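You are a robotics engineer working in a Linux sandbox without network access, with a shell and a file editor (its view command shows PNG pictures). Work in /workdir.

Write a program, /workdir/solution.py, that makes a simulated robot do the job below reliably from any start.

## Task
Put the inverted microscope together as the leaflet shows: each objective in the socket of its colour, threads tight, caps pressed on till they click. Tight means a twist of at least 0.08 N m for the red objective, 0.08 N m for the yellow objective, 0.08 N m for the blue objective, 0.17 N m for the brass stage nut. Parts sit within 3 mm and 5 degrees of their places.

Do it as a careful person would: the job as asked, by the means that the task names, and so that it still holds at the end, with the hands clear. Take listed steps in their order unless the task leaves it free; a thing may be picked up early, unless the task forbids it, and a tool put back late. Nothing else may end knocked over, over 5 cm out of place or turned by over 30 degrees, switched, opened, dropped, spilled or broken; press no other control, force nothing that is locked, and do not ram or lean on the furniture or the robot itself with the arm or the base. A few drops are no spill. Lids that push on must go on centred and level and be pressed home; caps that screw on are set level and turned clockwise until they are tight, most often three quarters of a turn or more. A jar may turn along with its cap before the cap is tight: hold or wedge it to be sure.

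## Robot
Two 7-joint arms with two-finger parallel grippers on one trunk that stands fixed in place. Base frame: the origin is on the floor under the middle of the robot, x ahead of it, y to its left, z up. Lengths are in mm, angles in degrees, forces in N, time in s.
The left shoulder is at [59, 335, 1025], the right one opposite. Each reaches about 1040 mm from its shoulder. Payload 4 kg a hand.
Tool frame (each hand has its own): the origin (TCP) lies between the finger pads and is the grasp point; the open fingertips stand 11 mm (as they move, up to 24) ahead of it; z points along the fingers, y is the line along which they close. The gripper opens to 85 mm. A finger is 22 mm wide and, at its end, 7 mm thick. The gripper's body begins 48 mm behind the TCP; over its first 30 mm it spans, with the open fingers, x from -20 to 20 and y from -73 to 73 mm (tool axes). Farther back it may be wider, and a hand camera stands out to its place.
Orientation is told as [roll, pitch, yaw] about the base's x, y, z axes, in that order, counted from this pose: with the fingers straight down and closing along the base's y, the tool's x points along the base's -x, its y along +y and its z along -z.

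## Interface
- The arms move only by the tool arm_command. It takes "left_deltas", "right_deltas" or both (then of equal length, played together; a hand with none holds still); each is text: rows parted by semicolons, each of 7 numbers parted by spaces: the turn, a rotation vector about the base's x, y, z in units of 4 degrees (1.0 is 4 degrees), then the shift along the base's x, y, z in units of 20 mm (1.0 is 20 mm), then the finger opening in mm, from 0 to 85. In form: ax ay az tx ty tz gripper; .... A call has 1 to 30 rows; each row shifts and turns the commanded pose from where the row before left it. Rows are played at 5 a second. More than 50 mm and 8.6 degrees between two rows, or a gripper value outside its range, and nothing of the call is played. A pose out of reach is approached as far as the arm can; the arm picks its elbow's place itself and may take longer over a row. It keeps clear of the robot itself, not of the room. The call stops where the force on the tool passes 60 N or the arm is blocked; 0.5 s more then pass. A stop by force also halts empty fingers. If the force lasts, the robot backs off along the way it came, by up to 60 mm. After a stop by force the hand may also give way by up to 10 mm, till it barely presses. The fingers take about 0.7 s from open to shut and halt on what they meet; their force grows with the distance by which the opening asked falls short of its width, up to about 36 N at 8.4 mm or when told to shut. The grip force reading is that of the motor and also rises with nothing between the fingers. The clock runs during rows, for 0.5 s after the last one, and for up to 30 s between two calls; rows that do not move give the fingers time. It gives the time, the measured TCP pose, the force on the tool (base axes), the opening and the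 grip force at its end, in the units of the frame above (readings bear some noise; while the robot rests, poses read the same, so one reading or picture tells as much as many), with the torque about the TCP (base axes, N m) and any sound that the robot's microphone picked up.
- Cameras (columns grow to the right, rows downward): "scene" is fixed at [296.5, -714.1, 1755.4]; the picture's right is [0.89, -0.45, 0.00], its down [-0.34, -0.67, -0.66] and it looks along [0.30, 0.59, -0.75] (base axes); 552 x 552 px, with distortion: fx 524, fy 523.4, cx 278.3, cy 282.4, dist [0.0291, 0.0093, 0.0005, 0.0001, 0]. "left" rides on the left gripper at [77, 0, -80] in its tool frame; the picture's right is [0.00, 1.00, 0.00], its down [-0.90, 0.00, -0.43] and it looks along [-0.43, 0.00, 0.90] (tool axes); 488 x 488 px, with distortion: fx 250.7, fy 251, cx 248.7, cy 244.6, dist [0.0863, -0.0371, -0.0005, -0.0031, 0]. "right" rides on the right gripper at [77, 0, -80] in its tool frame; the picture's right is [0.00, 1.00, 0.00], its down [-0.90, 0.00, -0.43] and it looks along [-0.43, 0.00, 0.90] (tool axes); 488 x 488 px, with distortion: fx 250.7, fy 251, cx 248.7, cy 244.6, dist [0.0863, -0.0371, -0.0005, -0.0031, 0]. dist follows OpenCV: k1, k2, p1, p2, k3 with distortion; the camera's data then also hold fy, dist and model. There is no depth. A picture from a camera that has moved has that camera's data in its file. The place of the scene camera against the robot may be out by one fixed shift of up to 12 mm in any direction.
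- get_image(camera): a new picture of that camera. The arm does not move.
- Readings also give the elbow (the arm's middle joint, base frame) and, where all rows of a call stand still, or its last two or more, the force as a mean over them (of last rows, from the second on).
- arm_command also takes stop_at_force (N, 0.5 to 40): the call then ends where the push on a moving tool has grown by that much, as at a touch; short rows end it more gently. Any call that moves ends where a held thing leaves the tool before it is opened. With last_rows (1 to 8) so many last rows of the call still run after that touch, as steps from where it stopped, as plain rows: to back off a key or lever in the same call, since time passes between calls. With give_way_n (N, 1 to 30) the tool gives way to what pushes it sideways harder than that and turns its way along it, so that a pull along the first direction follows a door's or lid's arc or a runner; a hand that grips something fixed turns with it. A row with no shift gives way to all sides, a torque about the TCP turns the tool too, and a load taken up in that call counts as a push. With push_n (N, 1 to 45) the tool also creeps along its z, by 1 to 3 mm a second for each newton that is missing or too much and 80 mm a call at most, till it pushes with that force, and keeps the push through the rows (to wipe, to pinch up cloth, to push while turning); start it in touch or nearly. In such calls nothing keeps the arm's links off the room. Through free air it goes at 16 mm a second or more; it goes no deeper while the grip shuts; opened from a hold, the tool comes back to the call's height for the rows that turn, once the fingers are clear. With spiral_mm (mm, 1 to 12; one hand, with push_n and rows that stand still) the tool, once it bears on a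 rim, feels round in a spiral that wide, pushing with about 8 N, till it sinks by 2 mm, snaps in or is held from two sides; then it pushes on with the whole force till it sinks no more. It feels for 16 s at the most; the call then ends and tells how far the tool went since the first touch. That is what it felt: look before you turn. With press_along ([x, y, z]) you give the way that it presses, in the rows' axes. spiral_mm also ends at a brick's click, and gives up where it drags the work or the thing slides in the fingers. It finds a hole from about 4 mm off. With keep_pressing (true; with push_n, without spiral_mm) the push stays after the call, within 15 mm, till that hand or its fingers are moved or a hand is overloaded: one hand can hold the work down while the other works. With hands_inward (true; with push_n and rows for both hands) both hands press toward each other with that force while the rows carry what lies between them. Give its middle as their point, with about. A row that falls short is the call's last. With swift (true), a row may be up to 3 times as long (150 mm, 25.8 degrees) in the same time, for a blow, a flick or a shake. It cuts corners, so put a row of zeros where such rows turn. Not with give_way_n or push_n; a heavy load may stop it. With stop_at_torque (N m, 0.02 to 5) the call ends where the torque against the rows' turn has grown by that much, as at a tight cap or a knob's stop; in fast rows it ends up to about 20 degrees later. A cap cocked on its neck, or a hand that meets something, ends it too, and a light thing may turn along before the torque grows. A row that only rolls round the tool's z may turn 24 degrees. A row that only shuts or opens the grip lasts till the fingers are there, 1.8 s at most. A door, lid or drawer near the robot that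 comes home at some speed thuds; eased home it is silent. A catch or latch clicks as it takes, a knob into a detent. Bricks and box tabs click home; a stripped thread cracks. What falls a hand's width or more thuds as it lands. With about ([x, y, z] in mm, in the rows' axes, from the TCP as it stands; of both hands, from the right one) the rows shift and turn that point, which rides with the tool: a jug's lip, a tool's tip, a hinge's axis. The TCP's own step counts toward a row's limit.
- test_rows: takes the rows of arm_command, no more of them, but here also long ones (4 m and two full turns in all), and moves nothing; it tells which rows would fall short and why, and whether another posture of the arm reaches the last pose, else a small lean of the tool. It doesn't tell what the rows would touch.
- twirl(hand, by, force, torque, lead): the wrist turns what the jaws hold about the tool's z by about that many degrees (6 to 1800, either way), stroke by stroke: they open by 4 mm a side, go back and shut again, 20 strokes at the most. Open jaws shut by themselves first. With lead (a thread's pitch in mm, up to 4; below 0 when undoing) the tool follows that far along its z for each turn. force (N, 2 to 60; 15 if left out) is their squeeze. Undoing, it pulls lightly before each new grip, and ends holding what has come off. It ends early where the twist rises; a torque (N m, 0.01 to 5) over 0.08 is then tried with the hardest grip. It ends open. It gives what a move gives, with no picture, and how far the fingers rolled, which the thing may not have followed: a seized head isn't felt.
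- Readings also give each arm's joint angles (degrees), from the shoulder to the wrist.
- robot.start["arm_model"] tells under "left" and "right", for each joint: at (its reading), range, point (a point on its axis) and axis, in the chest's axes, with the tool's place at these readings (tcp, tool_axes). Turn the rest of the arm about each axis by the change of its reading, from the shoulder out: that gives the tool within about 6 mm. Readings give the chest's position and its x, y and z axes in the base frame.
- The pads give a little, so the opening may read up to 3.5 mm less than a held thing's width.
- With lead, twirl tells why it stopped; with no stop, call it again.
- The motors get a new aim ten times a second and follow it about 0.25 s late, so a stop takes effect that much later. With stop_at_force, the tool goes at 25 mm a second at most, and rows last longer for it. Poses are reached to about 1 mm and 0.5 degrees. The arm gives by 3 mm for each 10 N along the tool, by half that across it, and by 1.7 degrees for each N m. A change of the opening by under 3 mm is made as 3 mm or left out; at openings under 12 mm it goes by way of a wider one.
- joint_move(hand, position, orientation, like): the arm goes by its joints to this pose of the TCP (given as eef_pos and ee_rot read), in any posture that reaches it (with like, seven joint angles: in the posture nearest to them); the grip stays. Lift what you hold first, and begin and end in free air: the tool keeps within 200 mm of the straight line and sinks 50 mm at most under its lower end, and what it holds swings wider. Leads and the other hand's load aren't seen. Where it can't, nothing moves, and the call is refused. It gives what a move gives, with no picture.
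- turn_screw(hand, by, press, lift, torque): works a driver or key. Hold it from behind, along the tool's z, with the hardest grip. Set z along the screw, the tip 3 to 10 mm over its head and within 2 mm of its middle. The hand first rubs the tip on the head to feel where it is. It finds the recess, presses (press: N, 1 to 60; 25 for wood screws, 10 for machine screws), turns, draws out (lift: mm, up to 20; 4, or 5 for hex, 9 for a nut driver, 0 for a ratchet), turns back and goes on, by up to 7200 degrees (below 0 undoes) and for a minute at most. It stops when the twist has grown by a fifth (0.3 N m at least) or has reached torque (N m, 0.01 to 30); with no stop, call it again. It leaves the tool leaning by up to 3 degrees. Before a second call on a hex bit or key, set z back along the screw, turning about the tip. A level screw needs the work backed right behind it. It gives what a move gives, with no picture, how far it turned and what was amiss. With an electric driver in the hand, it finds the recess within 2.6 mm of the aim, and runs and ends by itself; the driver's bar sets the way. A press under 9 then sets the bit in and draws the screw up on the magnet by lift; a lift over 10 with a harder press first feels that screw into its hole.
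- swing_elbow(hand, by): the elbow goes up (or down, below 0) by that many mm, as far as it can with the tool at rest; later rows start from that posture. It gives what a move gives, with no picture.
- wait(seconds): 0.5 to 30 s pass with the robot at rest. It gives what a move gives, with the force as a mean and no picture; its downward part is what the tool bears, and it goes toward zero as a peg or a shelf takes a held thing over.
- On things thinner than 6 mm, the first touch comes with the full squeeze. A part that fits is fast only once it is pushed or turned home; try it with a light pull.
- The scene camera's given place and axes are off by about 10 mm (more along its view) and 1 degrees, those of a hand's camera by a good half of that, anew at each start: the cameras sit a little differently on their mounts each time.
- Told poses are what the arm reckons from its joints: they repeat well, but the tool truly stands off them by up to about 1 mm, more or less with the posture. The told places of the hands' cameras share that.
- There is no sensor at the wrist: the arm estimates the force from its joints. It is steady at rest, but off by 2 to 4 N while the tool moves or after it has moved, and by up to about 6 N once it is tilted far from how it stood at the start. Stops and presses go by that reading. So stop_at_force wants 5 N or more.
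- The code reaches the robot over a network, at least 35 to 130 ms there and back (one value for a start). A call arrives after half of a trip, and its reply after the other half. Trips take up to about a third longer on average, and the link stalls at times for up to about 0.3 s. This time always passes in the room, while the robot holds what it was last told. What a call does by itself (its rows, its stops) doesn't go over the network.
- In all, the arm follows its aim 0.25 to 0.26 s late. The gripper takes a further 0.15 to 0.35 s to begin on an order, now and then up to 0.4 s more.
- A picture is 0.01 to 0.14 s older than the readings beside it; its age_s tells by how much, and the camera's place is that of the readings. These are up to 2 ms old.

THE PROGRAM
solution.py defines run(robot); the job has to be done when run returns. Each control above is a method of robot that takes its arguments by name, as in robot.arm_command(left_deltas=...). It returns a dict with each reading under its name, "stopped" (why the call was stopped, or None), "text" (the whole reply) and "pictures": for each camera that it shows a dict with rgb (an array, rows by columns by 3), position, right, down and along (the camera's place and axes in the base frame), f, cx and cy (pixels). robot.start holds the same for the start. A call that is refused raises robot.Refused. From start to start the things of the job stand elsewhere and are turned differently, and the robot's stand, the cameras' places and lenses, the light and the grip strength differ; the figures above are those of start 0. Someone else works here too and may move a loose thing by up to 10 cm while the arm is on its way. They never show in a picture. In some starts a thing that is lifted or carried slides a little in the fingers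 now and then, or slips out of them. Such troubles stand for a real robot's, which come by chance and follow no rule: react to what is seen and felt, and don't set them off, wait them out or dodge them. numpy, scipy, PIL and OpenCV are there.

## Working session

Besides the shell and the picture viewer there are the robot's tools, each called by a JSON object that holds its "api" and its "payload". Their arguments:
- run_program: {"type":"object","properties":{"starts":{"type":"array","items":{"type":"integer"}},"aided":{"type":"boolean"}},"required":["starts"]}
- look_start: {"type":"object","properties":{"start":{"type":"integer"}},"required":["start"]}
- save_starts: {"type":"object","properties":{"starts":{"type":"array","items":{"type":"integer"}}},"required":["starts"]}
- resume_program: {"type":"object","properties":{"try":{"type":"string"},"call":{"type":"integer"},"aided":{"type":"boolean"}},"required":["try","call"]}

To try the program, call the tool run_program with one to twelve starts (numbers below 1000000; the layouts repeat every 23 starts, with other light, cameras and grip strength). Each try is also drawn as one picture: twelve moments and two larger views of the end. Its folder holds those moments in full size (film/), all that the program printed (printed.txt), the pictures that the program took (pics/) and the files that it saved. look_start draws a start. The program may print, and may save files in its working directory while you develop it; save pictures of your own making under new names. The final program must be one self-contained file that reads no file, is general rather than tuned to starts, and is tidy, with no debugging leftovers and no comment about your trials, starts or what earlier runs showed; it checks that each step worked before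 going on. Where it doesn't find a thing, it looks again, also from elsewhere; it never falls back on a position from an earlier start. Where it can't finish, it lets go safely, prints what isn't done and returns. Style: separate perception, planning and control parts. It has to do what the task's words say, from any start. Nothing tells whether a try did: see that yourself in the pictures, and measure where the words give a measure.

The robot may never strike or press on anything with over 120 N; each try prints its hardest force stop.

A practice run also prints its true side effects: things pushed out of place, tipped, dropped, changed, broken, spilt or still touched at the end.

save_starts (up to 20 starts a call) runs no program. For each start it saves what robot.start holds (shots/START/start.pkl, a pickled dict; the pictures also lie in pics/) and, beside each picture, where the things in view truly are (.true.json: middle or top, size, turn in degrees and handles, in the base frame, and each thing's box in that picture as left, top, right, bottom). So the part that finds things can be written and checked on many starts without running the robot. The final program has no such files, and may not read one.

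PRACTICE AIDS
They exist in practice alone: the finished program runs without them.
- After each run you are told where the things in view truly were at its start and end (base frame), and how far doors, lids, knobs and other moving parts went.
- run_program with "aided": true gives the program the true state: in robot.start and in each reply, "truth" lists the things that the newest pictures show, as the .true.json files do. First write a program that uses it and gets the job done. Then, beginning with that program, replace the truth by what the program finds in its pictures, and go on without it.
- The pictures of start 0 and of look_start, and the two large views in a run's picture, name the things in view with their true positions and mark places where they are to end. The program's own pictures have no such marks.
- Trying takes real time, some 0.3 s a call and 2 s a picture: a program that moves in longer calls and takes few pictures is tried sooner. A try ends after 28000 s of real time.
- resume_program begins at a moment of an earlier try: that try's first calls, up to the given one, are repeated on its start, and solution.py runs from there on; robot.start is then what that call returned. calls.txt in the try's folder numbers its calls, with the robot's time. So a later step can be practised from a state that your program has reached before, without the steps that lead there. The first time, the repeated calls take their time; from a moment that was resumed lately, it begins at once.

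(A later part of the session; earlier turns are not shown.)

```bash
cd /workdir && cat src/0_head.py src/1_models.py
```

```text
"""Assemble the inverted microscope in the order of its leaflet.

The file has five parts: the models of the kit and of the hand, perception (edge models fitted to
pictures), planning (reach, clearance, grasps and routes), control (arm moves and contact skills)
and the job, which takes the steps one by one and checks each.

Lengths are in mm and angles in degrees. Poses are 4 x 4 matrices in the robot's base frame.
"""
import itertools
from contextlib import suppress
from dataclasses import dataclass, field, replace
from functools import cached_property, lru_cache

import cv2
import numpy as np
from scipy.optimize import least_squares
from scipy.spatial import ConvexHull
from scipy.spatial.transform import Rotation

# ======================================================================================
# Geometry
# ======================================================================================

X, Y, Z = np.eye(3)
inv = np.linalg.inv
norm = np.linalg.norm

LIGHT, RED, YELLOW, GREEN, BLUE = 1, 2, 3, 4, 5    # paints and picture channels; negated: a lack of it
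DARK, SHADE = -LIGHT, 6                            # SHADE stands for light or dark


def shift(*offset):
    pose = np.eye(4)
    pose[:3, 3] = np.ravel(offset)
    return pose


def turn(vector):
    """The pose turned by a rotation vector."""
    pose = np.eye(4)
    pose[:3, :3] = cv2.Rodrigues(np.radians(np.asarray(vector, float)))[0]
    return pose


def twist(six):
    return shift(six[:3]) @ turn(six[3:])


def apply(pose, points):
    return np.asarray(points, float) @ pose[:3, :3].T + pose[:3, 3]


def about(frame, motion):
    """A motion given in the axes of a frame, as a motion in the outer axes."""
    return frame @ motion @ inv(frame)


def unit(vector):
    return vector / np.sqrt(np.square(vector) @ np.ones(np.shape(vector)[-1]) + 1e-18)[..., None]


def angle(a, b):
    return np.degrees(np.arccos(np.clip(unit(a) @ unit(b), -1, 1)))


def tilt(pose):
    return angle(pose[:3, 2], Z)


def bearing(vector):
    return np.degrees(np.arctan2(vector[1], vector[0]))


def difference(a, b):
    """The shift and the rotation vector that lead from pose a to pose b."""
    return b[:3, 3] - a[:3, 3], Rotation.from_matrix(b[:3, :3] @ a[:3, :3].T).as_rotvec(degrees=True)


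def between(a, b, shares):
    offset, rotation = difference(a, b)
    return [shift(offset * s) @ about(shift(a[:3, 3]), turn(rotation * s)) @ a for s in shares]


def tip_onto(a, b):
    """The shortest turn that takes direction a to direction b."""
    return turn(unit(np.cross(a, b)) * angle(a, b))


@dataclass
class Solid:
    """A box, or a cylinder along z, around the origin of its pose."""
    pose: np.ndarray
    half: np.ndarray
    round: bool = False
    paint: int = LIGHT

    def at(self, pose):
        return Solid(pose @ self.pose, self.half, self.round, self.paint)

    def distance(self, points):
        local = np.abs(self.pose[:3, :3].T @ points.T - (self.pose[:3, 3] @ self.pose[:3, :3])[:, None])
        if self.round:
            local[1], local[0] = np.sqrt(local[0] ** 2 + local[1] ** 2), 0
        over = local - self.half[:, None]
        return np.sqrt((np.maximum(over, 0) ** 2).sum(0)) + np.minimum(over.max(0), 0)

    def normals(self, points):
        return unit(np.stack([self.distance(points + e) - self.distance(points - e) for e in 0.1 * np.eye(3)], 1))

    def surface(self, spacing):
        axes = [np.linspace(-1, 1, int(2 * h / spacing) + 2) for h in self.half]
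        grid = np.stack(np.meshgrid(*axes), -1).reshape(-1, 3)
        grid = grid[np.abs(grid).max(1) == 1]
        if self.round:
            grid[:, :2] = unit(grid[:, :2]) * np.abs(grid[:, :2]).max(1, keepdims=True)
        return apply(self.pose, grid * self.half)


def box(x, y, z, paint=LIGHT):
    spans = np.array([x, y, z], float)
    return Solid(shift(spans.mean(1)), np.abs(spans[:, 1] - spans[:, 0]) / 2, False, paint)


def cylinder(radius, low, high, x=0, y=0, paint=LIGHT):
    return Solid(shift(x, y, (low + high) / 2), np.array([radius, radius, (high - low) / 2]), True, paint)


def gap(points, berths, solids, enough=30):
    """The least distance from points to solids, less the points' berths; at most `enough`."""
    least, berths = enough, np.broadcast_to(berths, len(points))
    for solid in solids:
        near = norm(points - solid.pose[:3, 3], axis=1) - berths < norm(solid.half) + least
        if near.any():
            least = min(least, (solid.distance(points[near]) - berths[near]).min())
    return least


# ======================================================================================
# Models
# ======================================================================================

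SIGHTS = unit(box(*[(-1, 1)] * 3).surface(0.26))   # directions all round
FAR, ANY, NEAR = 1, 0, -1                          # the side of a face on which its edge shows


@dataclass
class Edges:
    """Sample points on outlines: where, along what, which way is out, and how they show."""
    point: np.ndarray
    along: np.ndarray
    out: np.ndarray
    channel: np.ndarray
    side: np.ndarray

    def at(self, pose):
        axes = pose[:3, :3].T
        return Edges(apply(pose, self.point), self.along @ axes, self.out @ axes, self.channel, self.side)

    def __getitem__(self, chosen):
        return Edges(*(column[chosen] for column in vars(self).values()))

    def __len__(self):
        return len(self.point)


def join(*edges):
    return Edges(*(np.concatenate(columns) for columns in zip(*(vars(e).values() for e in edges))))


def circle(radius, z, channel, side=ANY, x=0, y=0, count=32):
    angles = np.arange(count) * 2 * np.pi / count
    out = np.stack([np.cos(angles), np.sin(angles), np.zeros(count)], 1)
    return Edges(out * radius + [x, y, z], np.cross(Z, out), out, np.full(count, channel), np.full(count, side))


def line(a, b, out, channel, side=ANY, count=10):
    a, b, each = np.array(a, float), np.array(b, float), np.ones((count, 1))
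    points = a + (b - a) * np.linspace(0.1, 0.9, count)[:, None]
    return Edges(points, each * unit(b - a), each * out, np.full(count, channel), np.full(count, side))


def rectangle(x, half_x, half_y, z, channel, side=ANY):
    corners = [np.array([x + i * half_x, j * half_y, z]) for i, j in ((1, -1), (1, 1), (-1, 1), (-1, -1))]
    return join(*(line(corners[i], corners[(i + 1) % 4], out, channel, side)
                  for i, out in enumerate((X, Y, -X, -Y))))


@dataclass
class Grip:
    """Where the pads take a part: between two heights, on a vertical line at x."""
    width: float
    low: float
    high: float
    x: float = 0
    headings: tuple = (0,)
    lean: int = 65           # how far the tool may lean from the part's axis
    squeeze: float = 12      # how much less than its width the jaws are asked for
    give: float = 0          # how much narrower that makes it
    through: bool = False    # whether one finger goes through a hole in it

    @property
    def shut(self):
        """The opening that is asked for to hold it."""
        return max(self.width - self.squeeze, 0)

    @property
    def wide(self):
        """The opening on the way to the part."""
        return self.width + 16

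    @property
    def loose(self):
        """The opening that lets it go."""
        return self.width + 9

    def fits(self, opening):
        return self.width - self.give - 5 < opening < self.width + 4


@dataclass(eq=False)
class Kind:
    """The shape and looks of a part. Its origin is under its middle, z is the way it lifts off."""
    name: str
    solids: list
    edges: Edges
    grips: list = ()         # the best first
    walls: tuple = ()        # (cylinder, channel) pairs whose side outlines show
    marks: tuple = ()        # edges of hollows, which tell which way up it lies
    patches: tuple = ()      # solids within which its skin has another paint
    two_faced: bool = False  # whether it looks all but the same either way up
    opaque: bool = False     # whether its own solids are taken to hide some of its edges
    symmetry: int = 0        # how many headings look alike; 0 for a round part
    entry: float = 0         # how far above its seat it first meets its partner
    level: float = 0         # the height of its foot above the bench where it is kept
    sag: float = 0           # how far the play of its socket lets it lean toward -x
    stand: tuple = ()        # the solids of what it is kept on
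    lift: float = 24         # how far it has to rise straight from where it is kept
    fastening: str = "set"   # "set", "screw" or "click"
    drag: float = 0          # the force that it takes to slide it up to its fastening, in N
    travel: float = 0        # how far it sinks while it is fastened
    rim: float = 0           # the opening at which the fingertips bear on its top

    @cached_property
    def height(self):
        return self.hull[:, 2].max()

    @cached_property
    def radius(self):
        return norm(self.hull[:, :2], axis=1).max()

    @cached_property
    def middle(self):
        """Its centre of gravity, roughly."""
        return np.average([s.pose[:3, 3] for s in self.solids], 0, [s.half.prod() for s in self.solids])

    @cached_property
    def hull(self):
        """Points all over its solids, their corners included."""
        return np.vstack([solid.surface(max(solid.half) / 4) for solid in self.solids])

    @cached_property
    def skin(self):
        """Points scattered over its outside, their paints, and how well each shows from each of the SIGHTS."""
        sizes, pieces = np.array([np.sqrt(s.half @ np.roll(s.half, 1)) for s in self.solids]), []
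        for solid, share in zip(self.solids, sizes / sizes.sum()):
            points = np.random.default_rng(0).choice(solid.surface(1.5), int(360 * share))
            above = points + solid.normals(points)
            points = points[np.min([other.distance(above) for other in self.solids], 0) > 0]
            paints = np.full(len(points), solid.paint)
            for patch in self.patches:
                paints[patch.distance(points) < 0] = patch.paint
            rays = (points[:, None, None] + SIGHTS[:, None] * np.arange(3, 70, 5)[:, None]).reshape(-1, 3)
            room = np.min([other.distance(rays) for other in self.solids], 0).reshape(len(points), len(SIGHTS), -1)
            pieces.append((points, paints, np.clip(solid.normals(points) @ SIGHTS.T + 0.1, 0, 0.5) * (room.min(2) > -1)))
        return [np.concatenate(column) for column in zip(*pieces)]

    @cached_property
    def soles(self):
        """For each side that it can rest on, the way from its middle to the ground."""
        faces = np.unique(ConvexHull(self.hull - self.middle).equations.round(4), axis=0)
        feet = -faces[:, 3:] * faces[:, :3]
        feet = feet[(feet @ faces[:, :3].T + faces[:, 3]).max(1) < 0.05]
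        if not self.symmetry:
            feet = [np.array([s * norm(foot[:2]), 0, foot[2]]) for foot in feet for s in (1, -1)]
        return [foot for i, foot in enumerate(feet) if all(angle(foot, other) > 8 for other in feet[:i])]

    @property
    def footings(self):
        """The soles from which it is taken to its place: its foot, if it can stand on that."""
        return [sole for sole in self.soles if angle(sole, -Z) < 1] or self.soles

    def flipped(self, pose):
        """A pose turned end over end."""
        return pose @ about(shift(self.middle), turn(180 * Y))

    def resting(self, sole):
        """Its pose on such a side, with its middle over the origin."""
        return shift(0, 0, norm(sole)) @ tip_onto(sole + 1e-6 * X, -Z) @ shift(-self.middle)


BENCH = 900                  # nominal height of the bench top
AXIS = 33                    # the optical axis lies this far behind the turret's middle
SOCKETS = {RED: (0, 33), YELLOW: (33, 0), BLUE: (0, -33), DARK: (-33, 0)}
RACK = box((-100, 100), (-22, 22), (-6.5, 4))    # around the middle of the four feet that stand in it
TUBES = [shift(-46.3, y, 71.3) @ turn(-40 * Y) for y in (31, -31)]

BASE = Kind(
    "microscope base",
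    [box((-140, 160), (-85, 85), (0, 58)), box((-137, -79), (-48, 48), (58, 96)),
     box((-123, -93), (-25, 25), (96, 105)), box((112, 156), (-28, 28), (58, 113.5)),
     *(cylinder(r, -y, y, paint=DARK).at(shift(-60, 0, 35) @ turn(90 * X)) for r, y in ((22, 100), (12, 113))),
     box((95, 127), (-114, 114), (0, 35)),
     cylinder(50, 58, 70.5, paint=DARK), *(cylinder(14, 70, 76, *at, paint) for paint, at in SOCKETS.items()),
     *(cylinder(r, 58, top, AXIS, y) for y in (70, -70) for r, top in ((9, 128), (3, 146.5)))],
    join(*(circle(r, 76, sign * colour, ANY, *SOCKETS[colour])
           for colour in (RED, YELLOW, BLUE) for r, sign in ((13.8, 1), (7.85, -1))),
         circle(49.4, 70.5, DARK, FAR, count=48),
         rectangle(134, 12.1, 16.1, 113.5, DARK), rectangle(134, 22.2, 28.2, 113.5, LIGHT, FAR)),
    symmetry=1)


def objective(name, colour, height):
    return Kind(
        name, [cylinder(7.5, 0, 4, paint=YELLOW), cylinder(12, 4, 14, paint=SHADE),
               cylinder(11.5, 14, height - 6, paint=colour), cylinder(11.5, height - 6, height - 4),
               cylinder(6, height - 1, height)],
        join(circle(3.2, height, DARK), circle(11.5, height - 5.7, -colour, NEAR), circle(11.55, 14.1, colour, NEAR)),
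        [Grip(23, height - 17, height - 4)], walls=((cylinder(11.5, 14, height - 10), colour),),
        marks=(circle(3.2, height, DARK),), entry=4, level=6.5, fastening="screw", travel=3)


def tube_foot(tube):
    """The far end of the ellipse in which an eyepiece tube leaves the top of the head."""
    rim, axis = circle(14.5, 0, DARK).at(tube), tube[:3, 2]
    rim = rim[rim.out[:, 0] > 0.3]
    rim.point -= np.outer(rim.point[:, 2] - 43.4, axis / axis[2])
    rim.along -= np.outer(rim.along[:, 2], axis / axis[2])
    rim.out = np.cross(unit(rim.along), Z)
    return rim


OBJECTIVES = {RED: objective("red objective", RED, 32.8),
              YELLOW: objective("yellow objective", YELLOW, 41.8),
              BLUE: objective("blue objective", BLUE, 48.8)}
STOPPER = Kind("black socket stopper", [cylinder(7.5, 0, 4, paint=DARK), cylinder(11.4, 4, 19, paint=DARK)],
               join(circle(11.3, 19, DARK, FAR), circle(11.2, 4.7, DARK, NEAR)), [Grip(22.5, 7.5, 19)],
               walls=((cylinder(11.3, 5, 19), DARK),), entry=4, level=6.5, fastening="click", travel=1.3)
PLATE = Kind(
    "stage plate",
    [box((-55, 55), (-92, 92), (0, 7)), *(box((s * 45.8, s * 55), (-44.2, 44.2), (7, 21.5), DARK) for s in (1, -1))],
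    join(circle(19.85, 7, DARK), *(circle(3.5, 7, DARK, y=y, count=12) for y in (70, -70)),
         *(line((-55, s * 92, 7), (55, s * 92, 7), s * Y, LIGHT, FAR, 16) for s in (1, -1)),
         *(line((s * 55, t * 52, 7), (s * 55, t * 92, 7), s * X, LIGHT, FAR) for s in (1, -1) for t in (1, -1)),
         *(line((s * 45.8, -44, z), (s * 45.8, 44, z), -s * X, DARK, side)
           for s in (1, -1) for z, side in ((21.5, FAR), (7, NEAR)))),
    [Grip(35, -6, 21.5, -37.5, (90, -90), 30, through=True), Grip(9.9, 8.2, 21.5, -50.3, (90, -90))],
    marks=tuple(circle(r, z, SHADE, y=y, count=int(r) + 8)
                for z in (0, 7) for r, y in ((19.85, 0), (3.5, 70), (3.5, -70))),
    symmetry=2, entry=18.5,
    level=14.2, stand=(box((-50, 50), (-68, 68), (-14, -10), BLUE),
                       *(box((-50, 50), (s * 39, s * 51), (-10, 0), BLUE) for s in (1, -1))))
NUT = Kind("brass stage nut", [cylinder(8, 0, 4, paint=YELLOW), cylinder(12.5, 4, 16, paint=YELLOW)],
           join(circle(12.35, 16, YELLOW), circle(3, 16, -YELLOW, count=16)), [Grip(24.5, 4, 16)],
           marks=(circle(3, 0, DARK), circle(3, 16, DARK)), entry=11.5, fastening="screw", travel=6)
RING = Kind("blue dish ring", [cylinder(19.5, 0, 4.7, paint=BLUE), cylinder(26, 4.7, 15.4, paint=BLUE)],
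            join(circle(26, 15.4, BLUE, FAR, count=48), circle(26, 4.7, BLUE, NEAR), circle(11.56, 11.5, -BLUE)),
            [Grip(52, 6.5, 15.4)], marks=(circle(18.6, 15.4, SHADE), circle(11.6, 0, -BLUE)),
            patches=(cylinder(11.6, -1, 17, paint=SHADE),), entry=4.7)
DISH = Kind("pink culture dish", [cylinder(18, 0, 13)],
            join(circle(18.1, 13, LIGHT, FAR), circle(18, 0, LIGHT, NEAR),
                 circle(16, 7, RED, FAR), circle(16.2, 13, RED, NEAR)),
            [Grip(36, 5.2, 13, squeeze=4.5)], marks=(circle(16, 13, SHADE),),
            patches=(cylinder(12, 7, 14, paint=RED),), entry=4)
HEAD = Kind(
    "binocular head",
    [box((-28, 28), (-48, 48), (0, 43.4)), cylinder(14.4, 43, 60.7, 11.2, paint=DARK),
     *(cylinder(15, -45, 0, paint=DARK).at(tube) for tube in TUBES)],
    join(*(line((27.9, s * 16, 43.4), (27.9, s * 47, 43.4), X, LIGHT, FAR) for s in (1, -1)),
         *(line((-5, s * 47.7, 43.4), (27, s * 47.7, 43.4), s * Y, LIGHT, FAR) for s in (1, -1)),
         line((-27.9, -14, 43.4), (-27.9, 14, 43.4), -X, LIGHT, FAR),
         circle(14.4, 43.4, DARK, NEAR, 11.2), *(tube_foot(tube) for tube in TUBES),
         *(circle(12.1, 0, DARK, count=20).at(tube) for tube in TUBES)),
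    [Grip(56, 28, 86, 0, (90, -90), 10), Grip(28.8, 45.5, 60.7, 11.2, (90, -90, 60, -60, 120, -120), 35)],
    marks=(rectangle(0, 15.3, 25.3, 0, DARK),), symmetry=1, entry=8, lift=50)
EYEPIECE = Kind("eyepiece", [cylinder(11.5, 0, 22), cylinder(15.5, 22, 46), cylinder(12.5, 46, 51.7)],
                join(circle(8.7, 51.7, BLUE), circle(8.7, 51.7, DARK, count=16)), [Grip(30.5, 28, 46)],
                marks=(circle(8.7, 51.7, BLUE),), patches=(cylinder(8.7, 51, 52, paint=BLUE),), entry=22)
CAP = Kind("red cap", [cylinder(15.1, 0, 13.6, paint=RED)],
           join(circle(15.1, 13.6, RED, FAR), circle(15.1, 0.5, RED, NEAR)), [Grip(30, 2, 13.6)],
           marks=(circle(12.2, 0, DARK),), entry=8.3, fastening="click", travel=1.2)
EYECUP = Kind("grey eyecup", [cylinder(17.5, 0, 14.7)],
              join(circle(17.66, 14.55, LIGHT), circle(13.1, 12.7, DARK)), [Grip(35, 2, 14.7, squeeze=10, give=9)],
              marks=(circle(13.1, 0, DARK, FAR), circle(13.1, 13.4, DARK), circle(15.1, 14.7, DARK)),
              patches=(cylinder(13, -1, 16, paint=SHADE),), two_faced=True,
              entry=6, fastening="click", drag=6, travel=1.2, rim=22)
PILLAR = Kind(
    "lamp pillar",
    [box((-12, 12), (-16, 16), (0, 50), DARK), box((-15, 15), (-20, 20), (50, 179)),
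     box((-75, 0), (-19, 19), (157, 179)), cylinder(28, 162, 179, -101)],
    join(circle(28.3, 179, LIGHT, FAR, -101, count=48)[7:42], circle(17.15, 179, DARK, ANY, -101),
         line((15.3, -20, 178.7), (15.3, 20, 178.7), X, LIGHT, FAR, 14),
         *(line((a, s * y, 178.6), (b, s * y, 178.6), s * Y, LIGHT, FAR)
           for s in (1, -1) for a, b, y in ((-75, -15, 19.2), (-15, 13, 20.1)))),
    [Grip(38, 158, 179, -34, lean=70)], marks=tuple(circle(17.15, z, DARK, x=-101) for z in (162, 179)),
    symmetry=1, entry=50,
    level=4, sag=0.5, stand=(box((-29, 29), (-33, 33), (0, 50)), box((-110, 44), (-44, 44), (-4, 0))), lift=62)
CONDENSER = Kind("condenser", [cylinder(16.7, 0, 37.5), cylinder(24.8, 37.5, 52), cylinder(20, 52, 56)],
                 join(circle(11.6, 52.1, BLUE), circle(24.9, 51.8, LIGHT, FAR)), [Grip(49.5, 38, 52)],
                 marks=(circle(11.6, 54, BLUE),), patches=(cylinder(11.6, 52, 57, paint=BLUE),), entry=37)
FILTER = Kind("green filter", [cylinder(16, 0, 13, paint=GREEN)], circle(15.9, 13, GREEN), [Grip(32, 5, 13)],
              two_faced=True, entry=4)
LAMP = Kind("lamp house", [cylinder(25, 0, 45.3)],
            join(circle(25, 45.3, LIGHT, FAR, count=48), circle(25, 41.4, LIGHT, NEAR, count=48),
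                 circle(25, 0.5, LIGHT, NEAR)),
            [Grip(50, 22, 45)], marks=(circle(20.3, 0, DARK),), patches=(cylinder(26, 26, 41, paint=DARK),),
            entry=13, fastening="click", travel=1.2)

UNSEEN = box((-200, 200), (-550, 550), (0, 180))
BENCH_TOP = box((-200, 600), (-1500, 1500), (-100, -10))     # in the frame of the microscope's base
EASEL = box((0, 300), (-380, 380), (0, 420)).at(turn(28 * Y))    # the leaflet, from the middle of its lower edge
EASEL_AT = shift(140, 300, 0)                                # as near to the base as it may stand


@dataclass(eq=False)
class Thing:
    """A part of the kit: where it is, and where it belongs on its parent."""
    kind: Kind
    parent: "Thing" = None
    seat: np.ndarray = None
    pose: np.ndarray = None
    home: np.ndarray = None                      # where it was last found standing as it is kept
    trail: np.ndarray = None                     # its last known pose, while it is lost
    misses: list = field(default_factory=list)   # poses in which it seemed to lie, but was not got hold of
    fumbles: list = field(default_factory=list)  # poses of the tool in the grasps that came to nothing
    examined: bool = False                       # whether its pose is known from a look all round
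    done: bool = False
    views: list = field(default_factory=list)    # pictures of it in its final place

    @property
    def solids(self):
        return [] if self.pose is None else [s.at(self.pose) for s in self.kind.solids]

    @property
    def place(self):
        """Its pose in the finished microscope."""
        return (self.parent.pose if self.parent.done else self.parent.place) @ self.seat

    def within(self, height):
        """Whether it stands squarely in its place, or at most that high over it."""
        if self.pose is None:
            return False
        local = inv(self.place) @ self.pose
        return norm(local[:2, 3]) < 3.5 and -3.5 < local[2, 3] < height and tilt(local) < 8

    @property
    def engaged(self):
        return self.within(self.kind.entry + 2)

    @property
    def up(self):
        """The way in which it lifts off: along the axis of its place while it may be caught there."""
        offset = apply(self.pose, self.kind.middle) - apply(self.place, self.kind.middle)
        return self.place[:3, 2] if norm(offset) < self.kind.entry + 20 else Z

    def doubt(self, pose):
        """How much less a sighting is worth for the misses at that spot."""
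        return 0.08 * sum(norm((pose - miss)[:3, 3]) < 15 for miss in self.misses)

    def wariness(self, grasp):
        """How much more a grasp costs for the times that one like it came to nothing."""
        differences = (difference(self.pose @ grasp, tool) for tool in self.fumbles)
        return 10 * sum(norm(offset) < 12 and norm(rotation) < 25 for offset, rotation in differences)

    def lose(self):
        if self.pose is not None:
            self.trail, self.pose, self.examined = self.pose, None, False


def leaflet():
    """The base, and the parts in the order in which they go on."""
    base = Thing(BASE, done=True)
    turret = [Thing(STOPPER, base, shift(*SOCKETS[DARK], 72.5))]
    turret += [Thing(kind, base, shift(*SOCKETS[colour], 72.5)) for colour, kind in OBJECTIVES.items()]
    plate = Thing(PLATE, base, shift(AXIS, 0, 128))
    nuts = [Thing(NUT, base, shift(AXIS, y, 135.7)) for y in (-70, 70)]
    ring = Thing(RING, plate, shift(0, 0, 3.1))
    dish = Thing(DISH, ring, shift(0, 0, 12))
    head = Thing(HEAD, base, shift(-108, 0, 96))
    eyepieces = [Thing(EYEPIECE, head, tube @ shift(0, 0, -22)) for tube in TUBES]
    caps = [Thing(CAP, head, shift(11.2, 0, 52.4))] + [Thing(EYECUP, e, shift(0, 0, 46)) for e in eyepieces]
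    pillar = Thing(PILLAR, base, shift(134, 0, 64))
    condenser = Thing(CONDENSER, pillar, shift(-101, 0, 142))
    top = [Thing(FILTER, condenser, shift(0, 0, 52)), Thing(LAMP, condenser, shift(0, 0, 52))]
    return base, [*turret, plate, *nuts, ring, dish, head, *eyepieces, *caps, pillar, condenser, *top]


SHOULDERS = {"left": np.array([59, 335, 1025.]), "right": np.array([59, -335, 1025.])}
UPPER_ARM, FOREARM, HAND = 420.8, 314.4, 309.5
CAMERA = shift(77, 0, -80) @ turn(-25.4 * Y) @ turn(90 * Z)    # in the tool's frame
PALM = box((-20, 20), (-42, 42), (-90, -48))
OPEN = 85
PAD = 11                                                       # half a finger's width


def fingertip(opening):
    """How far the fingertips stand ahead of the TCP."""
    return 11 + 57.15 * (np.sqrt(1 - (opening / 114.3 - 0.096) ** 2) - 0.763)


def finger_solids(opening):
    """Both fingers with their links, in the tool's frame, each with the berth it is given."""
    tip, y = fingertip(opening), opening / 2
    knuckle, pivot = np.array([0, y + 22, tip - 44]), np.array([0, 64, -88])
    link = shift(knuckle) @ tip_onto(Z, pivot - knuckle)
    finger = [(box((-PAD, PAD), (y, y + 7), (tip - 44, tip)), 0),
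              (box((-8, 8), (y + 7, y + 13.5), (tip - 40, tip - 7)), 1),
              (box((-8, 8), (y + 7, y + 26), (tip - 50, tip - 38)), 2),
              (box((-14, 14), (y + 1, y + 15), (tip - 70, tip - 46)), 1),
              (box((-10, 10), (-6, 6), (0, norm(pivot - knuckle))).at(link), 3)]
    return finger + [(solid.at(turn(180 * Z)), berth) for solid, berth in finger]


@lru_cache(maxsize=None)
def hand_points(opening):
    """Points on the hand's skin in the tool's frame, and the berth that each is given."""
    body = [PALM, cylinder(40, -150, -90), cylinder(48, -350, -150),
            box((-22, 22), (-14, 14), (-35, 4)).at(CAMERA), box((40, 85), (-48, 48), (-205, -145))]
    skins = [(solid.surface(6), berth) for solid, berth in finger_solids(opening)]
    skins += [(solid.surface(20), 10) for solid in body]
    return np.vstack([p for p, _ in skins]), np.concatenate([np.full(len(p), b) for p, b in skins])
```

```bash
cd /workdir && cat src/2_perception.py
```

```text
# ======================================================================================
# Perception
# ======================================================================================

FLAT = (9, 9, 0.01, 0.01, 0.01, 9)        # how loosely a fit holds a thing that stands on a known level
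SEEN = 0.55                               # share of its outline that a thing has to show
GLIMPSED = 0.33                           # and one that is expected at just that place
LIKELY = 0.38                             # the merit that a fallen part's pose has to reach
SURE = 0.58                               # and the one at which the search for it ends


class View:
    """One picture. `mount` corrects the camera's told pose and is shared by all its pictures."""

    def __init__(self, picture, mount, tool=None, opening=OPEN):
        self.mount, self.tool, self.opening = mount, tool, opening
        self.told = shift(picture["position"])
        axes = np.stack([picture["right"], picture["down"], picture["along"]], 1)
        self.told[:3, :3] = Rotation.from_matrix(axes).as_matrix()
        self.focal = np.array([picture["f"], picture.get("fy", picture["f"])])
        self.centre = np.array([picture["cx"], picture["cy"]])
        self.distortion = picture.get("dist", np.zeros(5))
        self.rgb = picture["rgb"]
        self.news = 0                     # from -1 to 1, whether each pixel differs from an earlier picture
        self.free = np.zeros(self.rgb.shape[:2], np.uint8)
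        self.free[4:-4, 4:-4] = 1
        if tool is not None:
            self.free[self.covered([PALM.at(tool), *(solid.at(tool) for solid, _ in finger_solids(opening))])] = 0

    @property
    def pose(self):
        return self.told @ twist(self.mount)

    def project(self, points):
        """Pixels of points; those far outside the field of view land far outside the picture."""
        local = apply(inv(self.pose), points)
        x, y = (local[:, :2] / np.maximum(local[:, 2:], 1e-3)).T
        k1, k2, p1, p2, k3 = self.distortion
        r2 = x * x + y * y
        gain = 1 + r2 * (k1 + r2 * (k2 + r2 * k3))
        bent = np.stack([x * gain + 2 * p1 * x * y + p2 * (r2 + 2 * x * x),
                         y * gain + 2 * p2 * x * y + p1 * (r2 + 2 * y * y)], 1)
        return np.where(r2[:, None] < 2.6, bent * self.focal + self.centre, -9999)

    def cells(self, points):
        """The rows and columns of points, drawn in to the picture's border."""
        return tuple(np.clip(np.round(self.project(points)[:, ::-1]), 0, np.array(self.free.shape) - 1).astype(int).T)

    def shows(self, points):
        return self.free[self.cells(points)] > 0

    def covered(self, solids):
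        """The pixels that solids take up, with a narrow margin."""
        mask = np.zeros_like(self.free)
        for solid in solids:
            corners = self.project(solid.surface(solid.half.max() / 3))
            corners = corners[np.abs(corners).max(1) < 2000]
            if len(corners):
                cv2.fillConvexPoly(mask, cv2.convexHull(corners.astype(np.int32)), 1)
        return cv2.dilate(mask, np.ones((5, 5), np.uint8)) > 0

    @lru_cache(maxsize=12)
    def channels(self):
        r, g, b = cv2.split(cv2.GaussianBlur(self.rgb.astype(np.float32), (0, 0), 0.7))
        light = 255 * ((r + g + b + 15) / 780) ** 0.75
        return {LIGHT: light, SHADE: light, RED: np.maximum(r - g - 2 * np.maximum(g - b, 0), 0),
                YELLOW: np.maximum(np.minimum(r, g) - b, 0), GREEN: np.maximum(g - np.maximum(r, b), 0),
                BLUE: np.maximum(b - r, -10)}

    def compare(self, earlier, ignored):
        """Note what is new since an earlier picture from the same place, except where some solids show."""
        corners = apply(self.pose, list(itertools.product((-200, 200), (-200, 200), [330])))
        warp = cv2.getPerspectiveTransform(*(view.project(corners).astype(np.float32) for view in (earlier, self)))
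        then, now = (cv2.GaussianBlur(np.log(view.rgb + np.float32(10)), (0, 0), 1.3) for view in (earlier, self))
        then = cv2.warpPerspective(then, warp, self.free.shape[::-1], borderMode=cv2.BORDER_REPLICATE)
        then += np.median(now - then, (0, 1))
        change = np.maximum(np.maximum(now - cv2.dilate(then, None), cv2.erode(then, None) - now), 0).mean(2)
        change = cv2.morphologyEx(change, cv2.MORPH_CLOSE, np.ones((7, 7), np.uint8))
        self.news = np.minimum(change / 0.04 - 1, 1) * ~self.covered(ignored)

    def sample(self, channel, pixels):
        return np.sign(channel) * cv2.remap(self.channels()[abs(channel)], pixels.astype(np.float32), None,
                                            cv2.INTER_CUBIC, borderMode=cv2.BORDER_REPLICATE)


def wall_outline(wall, channel, eye):
    """The two lines along which a cylinder is seen to end."""
    x, y, z = apply(inv(wall.pose), eye)
    (radius, half), count = wall.half[1:], 6 * (np.hypot(x, y) > 0.47 * z)
    angles = np.arctan2(y, x) + np.repeat([1, -1], count) * np.arccos(radius / max(np.hypot(x, y), radius))
    out = np.outer(np.cos(angles), X) + np.outer(np.sin(angles), Y)
    points = radius * out + np.outer(np.tile(np.linspace(-0.8, 0.8, count), 2), half * Z)
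    return Edges(points, 0 * out + Z, out, np.full(2 * count, channel), np.full(2 * count, ANY)).at(wall.pose)


def visible_edges(kind, pose, view, screens=()):
    """The edges of a thing that a picture can show, given solids that may be in the way."""
    eye = view.pose[:3, 3]
    edges = join(kind.edges.at(pose), *(wall_outline(w.at(pose), channel, eye) for w, channel in kind.walls))
    sight = unit(edges.point - eye)
    away = (sight * edges.out).sum(1)
    shown = view.shows(edges.point) & np.choose(edges.side + 1, [away < -0.2, True, away > 0.02])
    middle = apply(pose, kind.middle)
    ray = middle + np.outer(np.arange(0, 201, 25), unit(eye - middle))
    screens = [solid for solid in screens if solid.distance(ray).min() < kind.radius + kind.height]
    screens += [solid.at(pose) for solid in kind.solids if kind.opaque]
    if screens:
        steps = np.r_[2:30:3, 30:200:8]
        probes = (edges.point[:, None] - sight[:, None] * steps[:, None]).reshape(-1, 3)
        for solid in screens:
            shown &= solid.distance(probes).reshape(len(edges), -1).min(1) > -0.3
    return edges[shown]


def match_edges(edges, view, span):
    """Search across each edge. Gives the pixels found, the search directions and the contrasts."""
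    pixels = view.project(edges.point)
    across = unit((view.project(edges.point + 0.1 * edges.along) - pixels)[:, ::-1] * [1, -1])
    across *= np.sign(((view.project(edges.point + 0.1 * edges.out) - pixels) * across).sum(1))[:, None]
    steps = np.arange(-span - 1, span + 1.01, 0.5)
    profile = np.zeros((len(edges), len(steps)))
    for channel in np.unique(edges.channel):
        own = edges.channel == channel
        profile[own] = view.sample(channel, pixels[own, None] + across[own, None] * steps[:, None])
    fall = profile[:, :-2] - profile[:, 2:]
    fall[edges.channel == SHADE] = np.abs(fall[edges.channel == SHADE])
    before, here, after, steps = fall[:, :-2], fall[:, 1:-1], fall[:, 2:], steps[2:-2]
    peaks = np.where((here >= before) & (here > after), np.maximum(here, 0), 0)
    best = np.arange(len(edges)), (peaks * np.exp(-0.5 * (steps / span) ** 2)).argmax(1)
    fine = 0.25 * (before - after)[best] / np.minimum((before - 2 * here + after)[best], -1e-6)
    return pixels + across * (steps[best[1]] + np.clip(fine, -0.5, 0.5))[:, None], across, peaks[best]


def fit(kind, pose, views, slack, spans=(5, 3, 2, 2), screens=(), frame=None, mount_slack=()):
    """Move a pose until the model's edges lie on those of the pictures.

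    `slack` tells how far each of its six freedoms may go, in the axes of `frame` (its own if left
    out). With `mount_slack`, the mount that the views share is fitted along with it.
    """
    frame = pose if frame is None else frame
    stiffness = 1 / np.array([*slack, *mount_slack]) ** 2
    first_mount = views[0].mount.copy()

    def adopt(values):
        if mount_slack:
            views[0].mount[:] = first_mount + values[6:]
        return about(frame, twist(values[:6])) @ pose

    def misses(values, matches):
        moved = adopt(values)
        return np.concatenate([((view.project(apply(moved, points)) - found) * across).sum(1)
                               for view, points, found, across, _ in matches])

    state = np.zeros(len(stiffness))
    for span in spans:
        now, matches = adopt(state), []
        for view in views:
            edges = visible_edges(kind, now, view, screens)
            matches.append((view, apply(inv(now), edges.point), *match_edges(edges, view, span)))
        trust = np.clip((np.concatenate([m[-1] for m in matches]) - 2) / 8, 0, 1)
        miss = misses(state, matches)
        slope = np.stack([misses(state + 0.01 * e, matches) - miss for e in np.eye(len(state))], 1) / 0.01
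        step = np.zeros(len(state))
        for scale in np.geomspace(span, max(0.7, span / 4), 8):
            weight = trust / (1 + ((miss + slope @ step) / scale) ** 2) ** 2
            step = -np.linalg.solve(slope.T @ (slope * weight[:, None]) + np.diag(stiffness),
                                    slope.T @ (weight * miss) + stiffness * state)
        state += step
    return adopt(state)


def evidence(kind, pose, views, screens, span):
    """From 0 to 1, how clearly each edge shows that the pictures can show; and the channels of these edges."""
    shares, channels = [], []
    for view in views:
        edges = visible_edges(kind, pose, view, screens)
        pixels = np.clip(np.round(1.6 * view.focal[0] / norm(view.pose[:3, 3] - pose[:3, 3])) / 2, 1, span)
        shares.append(np.clip((match_edges(edges, view, pixels)[2] - 1.5) / 5, 0, 1))
        channels.append(abs(edges.channel))
    return np.concatenate(shares), np.concatenate(channels)


def support(kind, pose, views, screens=(), span=2, least=12):
    """The share of a thing's outline that the pictures bear out; NaN if they cannot show the least number of edges."""
    shares, channels = evidence(kind, pose, views, screens, span)
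    if len(shares) < least:
        return np.nan
    by_channel = [shares[channels == c].mean() for c in np.unique(channels) if (channels == c).sum() > 8]
    return (shares.mean() + min([shares.mean(), *by_channel])) / 2


class Chart:
    """The contrast of several pictures, laid out on level planes over a patch of the bench."""

    def __init__(self, views, frame, half, cell=1.5):
        self.views, self.frame, self.cell = views, frame, cell
        self.grid = np.stack(np.meshgrid(*(np.arange(-h, h, cell) for h in half)), -1)
        self.shape = self.grid.shape[:2]
        self.planes = {}

    def points(self, z):
        return apply(self.frame, np.c_[self.grid.reshape(-1, 2), np.full(np.prod(self.shape), z)])

    def plane(self, z, channel, side):
        """How a channel falls along x and y at a height, as far as edges on that side could cause it."""
        if (z, channel, side) not in self.planes:
            points, total, count = self.points(z), np.zeros((*self.shape, 2)), np.zeros(self.shape)
            for view in self.views:
                shown = view.shows(points).reshape(self.shape)
                level = view.sample(channel, view.project(points).reshape(*self.shape, 2))
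                fall = -np.stack(np.gradient(cv2.GaussianBlur(level, (0, 0), 0.7))[::-1], -1)
                sight = self.grid - apply(inv(self.frame), view.pose[:3, 3])[:2]
                counted = shown & (side * (sight * fall).sum(2) >= 0)
                total += fall * (counted / (norm(fall, axis=2) + 6))[..., None]
                count += shown
            self.planes[z, channel, side] = (total / (count[..., None] + 0.3)).astype(np.float32)
        return self.planes[z, channel, side]

    def votes(self, edges):
        """For each cell, how well the edges would match if their origin stood over it."""
        cells = np.round(edges.point[:, :2] / self.cell).astype(int)
        half = np.abs(cells).max()
        keys = np.c_[np.round(edges.point[:, 2]), edges.channel, edges.side].astype(int)
        votes = np.zeros(self.shape, np.float32)
        for key in np.unique(keys, axis=0):
            own = (keys == key).all(1)
            for axis in (0, 1) if own.sum() >= 12 else ():
                kernel = np.zeros((2 * half + 1,) * 2, np.float32)
                np.add.at(kernel, (cells[own, 1] + half, cells[own, 0] + half), edges.out[own, axis])
                votes += cv2.filter2D(self.plane(*key)[..., axis], -1, kernel, borderType=cv2.BORDER_CONSTANT)
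        return votes

    def find(self, kind, screens=(), count=6):
        """Likely poses of a part that stands as it is kept, as (support, pose), best first.

        `screens` are the solids of other things: it is neither inside nor seen through them.
        """
        headings = np.arange(0, 360 / kind.symmetry, 4) if kind.symmetry else [0]
        stances = [shift(0, 0, kind.level) @ turn(heading * Z) @ turn(-kind.sag * Y) for heading in headings]
        votes = np.array([self.votes(kind.edges.at(stance)) for stance in stances])
        best, middles, found = votes.max(0), self.points(kind.level + kind.height / 2), []
        for solid in screens:
            best[solid.distance(middles).reshape(self.shape) < 6] = -np.inf
        for _ in range(count):
            row, column = np.unravel_index(best.argmax(), self.shape)
            best[norm(self.grid - self.grid[row, column], axis=2) < 15] = -np.inf
            pose = self.frame @ shift(*self.grid[row, column], 0) @ stances[votes[:, row, column].argmax()]
            pose = fit(kind, pose, self.views, FLAT, (4, 2, 2))
            found.append((np.nan_to_num(support(kind, pose, self.views, screens, least=len(kind.edges) / 2)), pose))
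        return sorted(found, key=lambda f: -f[0])


@lru_cache(maxsize=None)
def all_round(kind):
    """A part with the outlines of all its solids, as it may show them after a fall."""
    edges = []
    for solid in kind.solids:
        x, y, z = solid.half
        if solid.round:
            own = [circle(x, end, SHADE) for end in (z, -z)]
        else:
            own = [rectangle(0, x, y, end, SHADE) for end in (z, -z)]
            own += [line((i, j, -z), (i, j, z), unit(np.array([i, j, 0])), SHADE) for i in (x, -x) for j in (y, -y)]
        edges.append(join(*own).at(solid.pose))
    return replace(kind, edges=join(*edges), walls=[(solid, SHADE) for solid in kind.solids if solid.round],
                   opaque=True)


def unspun(kind, pose):
    """A round part's pose turned about its own axis until its y axis is level."""
    return pose if kind.symmetry else pose @ turn(bearing(pose[2]) * Z)


def settled(kind, pose, solids):
    """A pose set onto the side and the ground that the part all but rests on; None if it must be propped up."""
    pose = unspun(kind, pose)
    sole = min(kind.soles, key=lambda sole: angle(sole, -pose[2, :3]))
    if angle(sole, -pose[2, :3]) > 7:
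        return None
    middle = apply(pose, kind.middle)
    foot = middle - norm(sole) * Z
    above = min(gap(foot[None], 0, solids, foot[2] - BENCH), foot[2] - BENCH - kind.level * (tilt(pose) < 9), key=abs)
    return shift(0, 0, -above * (abs(above) < 3.3)) @ about(shift(middle), tip_onto(pose[:3, :3] @ sole, -Z)) @ pose


def lowered(kind, pose, solids):
    """A pose taken straight down until the part meets the bench or a solid."""
    hull = apply(pose, kind.hull)
    height = hull[:, 2].min() - BENCH
    drop = next((drop for drop in np.arange(0, height, 4) if gap(hull - drop * Z, 0, solids) < 0), height)
    return shift(0, 0, -drop) @ pose


class Search:
    """Looks for a part in any pose, by laying its painted skin over the blotches of several pictures."""

    def __init__(self, kind, views, known):
        self.kind, self.views, self.known = kind, views, known
        self.random = np.random.default_rng(0)
        self.paints, self.paint_of = np.unique(kind.skin[1], return_inverse=True)
        self.girth = np.median(np.ptp(kind.hull, axis=0))
        self.likeness = [np.stack([self.looks_like(view, paint) for paint in self.paints]) for view in views]

    def scale(self, view):
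        """Pixels for each mm on the bench."""
        return view.focal[0] / (view.pose[2, 3] - BENCH)

    def showing(self, pose):
        """The pictures that have some of the part in them; one at least."""
        return [view for view in self.views if view.shows(apply(pose, self.kind.skin[0][::20])).any()] or self.views[:1]

    def looks_like(self, view, paint):
        """From 1 to -1, whether each pixel has a paint; neither where it is hidden or a known thing explains it."""
        if paint == SHADE:
            return 0.5 * view.free
        light = view.channels()[LIGHT]
        hues = {hue: np.clip(7.5 * view.channels()[hue] / light - 2.4, -1, 1) for hue in (RED, YELLOW, GREEN, BLUE)}
        if paint in hues:
            likeness = hues[paint]
        else:
            patch = np.ones((int(1.6 * self.girth * self.scale(view)),) * 2, np.uint8)
            ground = cv2.morphologyEx(cv2.GaussianBlur(light, (0, 0), 3), cv2.MORPH_OPEN, patch)
            ground = np.maximum(ground, np.quantile(light[view.free > 0], 0.35))
            likeness = np.clip(10 * np.log(light / ground) - 3, -1, 1) * int(paint)
            likeness = np.minimum(likeness, -np.max([*hues.values()], 0) if paint == LIGHT else 0.5)
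        explained = view.covered([solid for solid in self.known if solid.paint == paint])
        return np.clip(np.minimum(likeness, ~explained) + view.news, -1, 1) * view.free

    def seeds(self, points, near, count):
        """Those of some points, rather near a given one, at which the pictures agree on the part's main paint."""
        main, total, shown = np.bincount(self.paint_of, np.clip(self.kind.skin[1] % SHADE, 0.1, 2) ** 2).argmax(), -1, 1
        thickness = max(np.median(solid.half) for solid in self.kind.solids)
        for view, likeness in zip(self.views, self.likeness):
            cells = view.cells(points)
            total = total + cv2.GaussianBlur(likeness[main], (0, 0), thickness * self.scale(view) / 2)[cells] * view.free[cells]
            shown = shown + view.free[cells]
        total = total / shown - norm((points - near)[:, :2], axis=1) / 700
        for _ in range(count):
            seed = points[total.argmax()]
            total[norm(points[:, :2] - seed[:2], axis=1) < self.girth] = -np.inf
            yield seed

    def overlap(self, middles, turns):
        """For each of many poses, how well the skin that faces the cameras lies on its paints."""
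        points, _, showing = self.kind.skin
        points = ((points - self.kind.middle) @ turns.inv().as_matrix() + middles[:, None]).reshape(-1, 3)
        paints, agreed, weights = np.tile(self.paint_of, len(middles)), 0, 0.05

        def seen_from(directions):
            return showing.T[(turns.inv().apply(directions) @ SIGHTS.T).argmax(1)].ravel()

        lit = np.where(self.paints[paints] == LIGHT, 0.1 + 1.8 * seen_from(Z), 1)
        for view, likeness in zip(self.views, self.likeness):
            if view.shows(middles).any():
                cells = view.cells(points)
                facing = lit * seen_from(view.pose[:3, 3] - middles)
                agreed = agreed + facing * likeness[(paints, *cells)]
                weights = weights + facing * (0.3 + 0.7 * view.free[cells])
        agreed, weights, heights = (np.broadcast_to(a, len(points)).reshape(len(middles), -1)
                                    for a in (agreed, weights, points[:, 2]))
        return agreed.sum(1) / weights.sum(1) - np.maximum(BENCH - 2 - heights.min(1), 0) / 30

    def climb(self, middles, turns, count, freedoms):
        """The poses that overlap best of many, each then bettered by ever smaller random steps."""
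        kept = np.argsort(-self.overlap(middles, turns))[:count]
        for step in np.geomspace(0.2, 0.02, 10):
            kept = np.repeat(kept, 16)
            steps = self.random.normal(0, step, (len(kept), 6)) * np.outer(np.arange(len(kept)) % 16 > 0, freedoms)
            middles = middles[kept] + steps[:, :3] * self.girth / 3
            turns = Rotation.from_rotvec(steps[:, 3:]) * turns[kept]
            kept = np.arange(count) * 16 + self.overlap(middles, turns).reshape(count, 16).argmax(1)
        return [shift(middles[i]) @ turn(turns[i].as_rotvec(degrees=True)) @ shift(-self.kind.middle) for i in kept]

    def guesses(self, seed):
        """Likely poses near a seed: turned any way, on each of the part's soles, and so on the bench itself."""
        middles = seed + self.random.normal(0, self.random.uniform(0, self.girth / 3, (1500, 1)), (1500, 3))
        yield from self.climb(middles, Rotation.random(len(middles), self.random), 8, np.ones(6))
        for sole in self.kind.soles:
            turns = (Rotation.from_rotvec(self.random.uniform(0, 2 * np.pi, (400, 1)) * Z)
                     * Rotation.from_matrix(self.kind.resting(sole)[:3, :3]))
            yield from self.climb(middles[:400], turns, 1, np.ones(6))
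            yield from self.climb(middles[:400] * (X + Y) + (BENCH + norm(sole)) * Z, turns, 3, (1, 1, 0, 0, 0, 1))

    def agreement(self, pose):
        return self.overlap(apply(pose, [self.kind.middle]), Rotation.from_matrix([pose[:3, :3]]))[0]

    def merit(self, pose):
        """How well paints, outlines and marks bear out a pose, less something if it floats or is inside a thing."""
        kind, model, hull = self.kind, all_round(self.kind), apply(pose, self.kind.hull)
        overlap, views = self.agreement(pose), self.showing(pose)
        outline = evidence(model, pose, views, self.known, 1.5)[0]
        marks = sum((evidence(replace(model, edges=mark, walls=()), pose, views, self.known, 1.5)[0] - 0.5).sum()
                    / len(mark) / np.sqrt(len(kind.marks)) for mark in kind.marks) / len(views)
        height = hull[:, 2].min() - BENCH
        amiss = (max(-height - 1, 0) + max(gap(hull, 0, self.known, height) - 4, 0)
                 - gap(apply(pose, [kind.middle]), -4, self.known, 0))
        return 0.35 * overlap + 0.65 * outline.sum() / (len(outline) + 20) + 0.25 * marks - min(amiss / 30, 0.3)

    def refined(self, pose):
        """A guess fitted to the outlines, freely and as it would rest, as (merit, pose) pairs."""
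        model, middle, views = all_round(self.kind), shift(self.kind.middle), self.showing(pose)
        free = fit(model, pose, views, (3, 3, 3, 9, 9, 9), (6, 4, 2, 2), frame=pose @ middle)
        for guess in (pose, free):
            guess = settled(self.kind, guess, self.known)
            if guess is not None:
                guess = fit(model, guess, views, FLAT, (4, 2, 2), frame=shift((guess @ middle)[:3, 3]))
                yield self.merit(guess), guess
        yield self.merit(free) - (0.05 if guess is None else 0.12), free

    def best(self, seed, like):
        """The likeliest pose near a seed, as (merit, pose). In doubt it lies the same way round as the pose `like`."""
        kind, habit = self.kind, 0.2 if self.kind.two_faced else 0.02
        guesses = shift(seed - apply(like, kind.middle)) @ like, *self.guesses(seed)
        one_way = max((pair for pose in guesses for pair in self.refined(pose)), key=lambda pair: pair[0])
        other_way = max(self.refined(kind.flipped(one_way[1])), key=lambda pair: pair[0])
        merit, pose = max(one_way, other_way, key=lambda pair: pair[0] + habit * pair[1][:3, 2] @ like[:3, 2])
        return merit, unspun(kind, pose)


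def spot_base(view, middle, half):
    """The pose of the microscope's base as one picture has it, or None. The turret's rings give it away."""
    chart = Chart([view], shift(*middle, BENCH), half, 2.5)
    headings = np.arange(-90, 90, 6)
    rings = BASE.edges[BASE.edges.channel > LIGHT]
    votes = np.array([np.min([chart.votes(rings[rings.channel == colour].at(turn(heading * Z)))
                              for colour in OBJECTIVES], 0) for heading in headings])
    heading, row, column = np.unravel_index(votes.argmax(), votes.shape)
    pose = chart.frame @ shift(*chart.grid[row, column], 0) @ turn(headings[heading] * Z)
    turret = pose @ shift(0, 0, 76)
    pose = fit(replace(BASE, edges=rings), pose, [view], (9, 9, 3, 0.1, 0.1, 9), (4, 3, 2), frame=turret)
    pose = fit(BASE, pose, [view], (9, 9, 3, 0.5, 0.5, 9), (5, 3, 2, 2), frame=turret)
    return pose if support(BASE, pose, [view]) > SEEN else None


def spot_easel(views, base):
    """The pose of the leaflet's easel, found by its bright lower edge; as near as it may stand if that is unclear."""
    chart = Chart(views, base @ EASEL_AT @ shift(100, 0, 0), (220, 200), 2.5)
    edge, headings, row = line(-200 * Y, 200 * Y, -X, LIGHT, count=100), np.arange(-30, 31), chart.shape[0] // 2
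    votes = np.array([chart.votes(edge.at(turn(heading * Z)))[row] for heading in headings])
    heading, column = np.unravel_index(votes.argmax(), votes.shape)
    note("easel", votes.max(), chart.grid[row, column], headings[heading])
    if votes.max() < 0.3 * len(edge):
        return base @ EASEL_AT
    return chart.frame @ shift(*chart.grid[row, column], 0) @ turn(headings[heading] * Z)


def fit_mount(views, sightings):
    """Set the mount of a hand's camera so that its sightings of the base agree. Gives the base's pose."""
    marks, mount = BASE.edges.point[::8], views[0].mount
    seen = [view.project(apply(pose, marks)) for view, pose in zip(views, sightings)]

    def misses(values):
        mount[:] = values[:6]
        points = apply(shift(*values[6:8], BENCH) @ turn(values[8] * Z), marks)
        return np.concatenate([np.clip(view.project(points) - pixels, -99, 99).ravel()
                               for view, pixels in zip(views, seen)] + [mount / 5])

    start = np.r_[mount, sightings[0][:2, 3], bearing(sightings[0][:, 0])]
    values = least_squares(misses, start, loss="soft_l1").x
    mount[:] = values[:6]
    pose = shift(*values[6:8], BENCH) @ turn(values[8] * Z)
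    return fit(BASE, pose, views, (9, 9, 0.1, 0.01, 0.01, 9), (3, 2, 2), mount_slack=(9, 9, 9, 2, 2, 2))


def squeezed(kind, held, opening):
    """A part as it looks between the pads: before any background, and oval if it is soft."""
    across, grip, squeeze = held[1, :3], kind.grips[0], np.eye(4)
    squeeze[:3, :3] -= np.outer(across, across) * np.clip(grip.width - opening, 0, grip.give) / grip.width
    edges = kind.edges.at(squeeze)
    return replace(kind, edges=replace(edges, channel=np.where(abs(edges.channel) == LIGHT, SHADE, edges.channel)))


def along_pads(motion):
    """What remains of a motion in the tool's frame when the pads keep a part centred and square."""
    offset, rotation = difference(np.eye(4), motion)
    return shift(offset * [1, 0, 1]) @ turn(rotation * Y)


def track_in_hand(kind, held, before, after):
    """A part's pose in the hand in a later picture, given its pose there in an earlier one.

    A slide is believed only where it explains the picture clearly better than no slide does.
    """
    slack, pads = (0.5, 1, 1.5, 0.3, 3, 0.3), shift(0, 0, 10)

    def refit(view, start):
        model = squeezed(kind, held, view.opening)
        return inv(view.tool) @ fit(model, view.tool @ start, [view], slack, (3, 2, 2), frame=view.tool @ pads)

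    def share(pose):
        return np.nan_to_num(support(squeezed(kind, held, after.opening), after.tool @ pose, [after], span=1))

    then = refit(before, held)
    now = max((refit(after, shift(x, 0, z) @ then) for x in (0, -2, 2) for z in (0, -2, 2, 4, 7)),
              key=lambda pose: share(pose) - 0.04 * norm((pose - then)[:3, 3] * [2, 1, 1]))
    slide = along_pads(now @ inv(then))
    note("in hand", share(then), share(now), *difference(held, slide @ held))
    return slide @ held if share(now) > max(SEEN, share(then) + 0.25) else held
```

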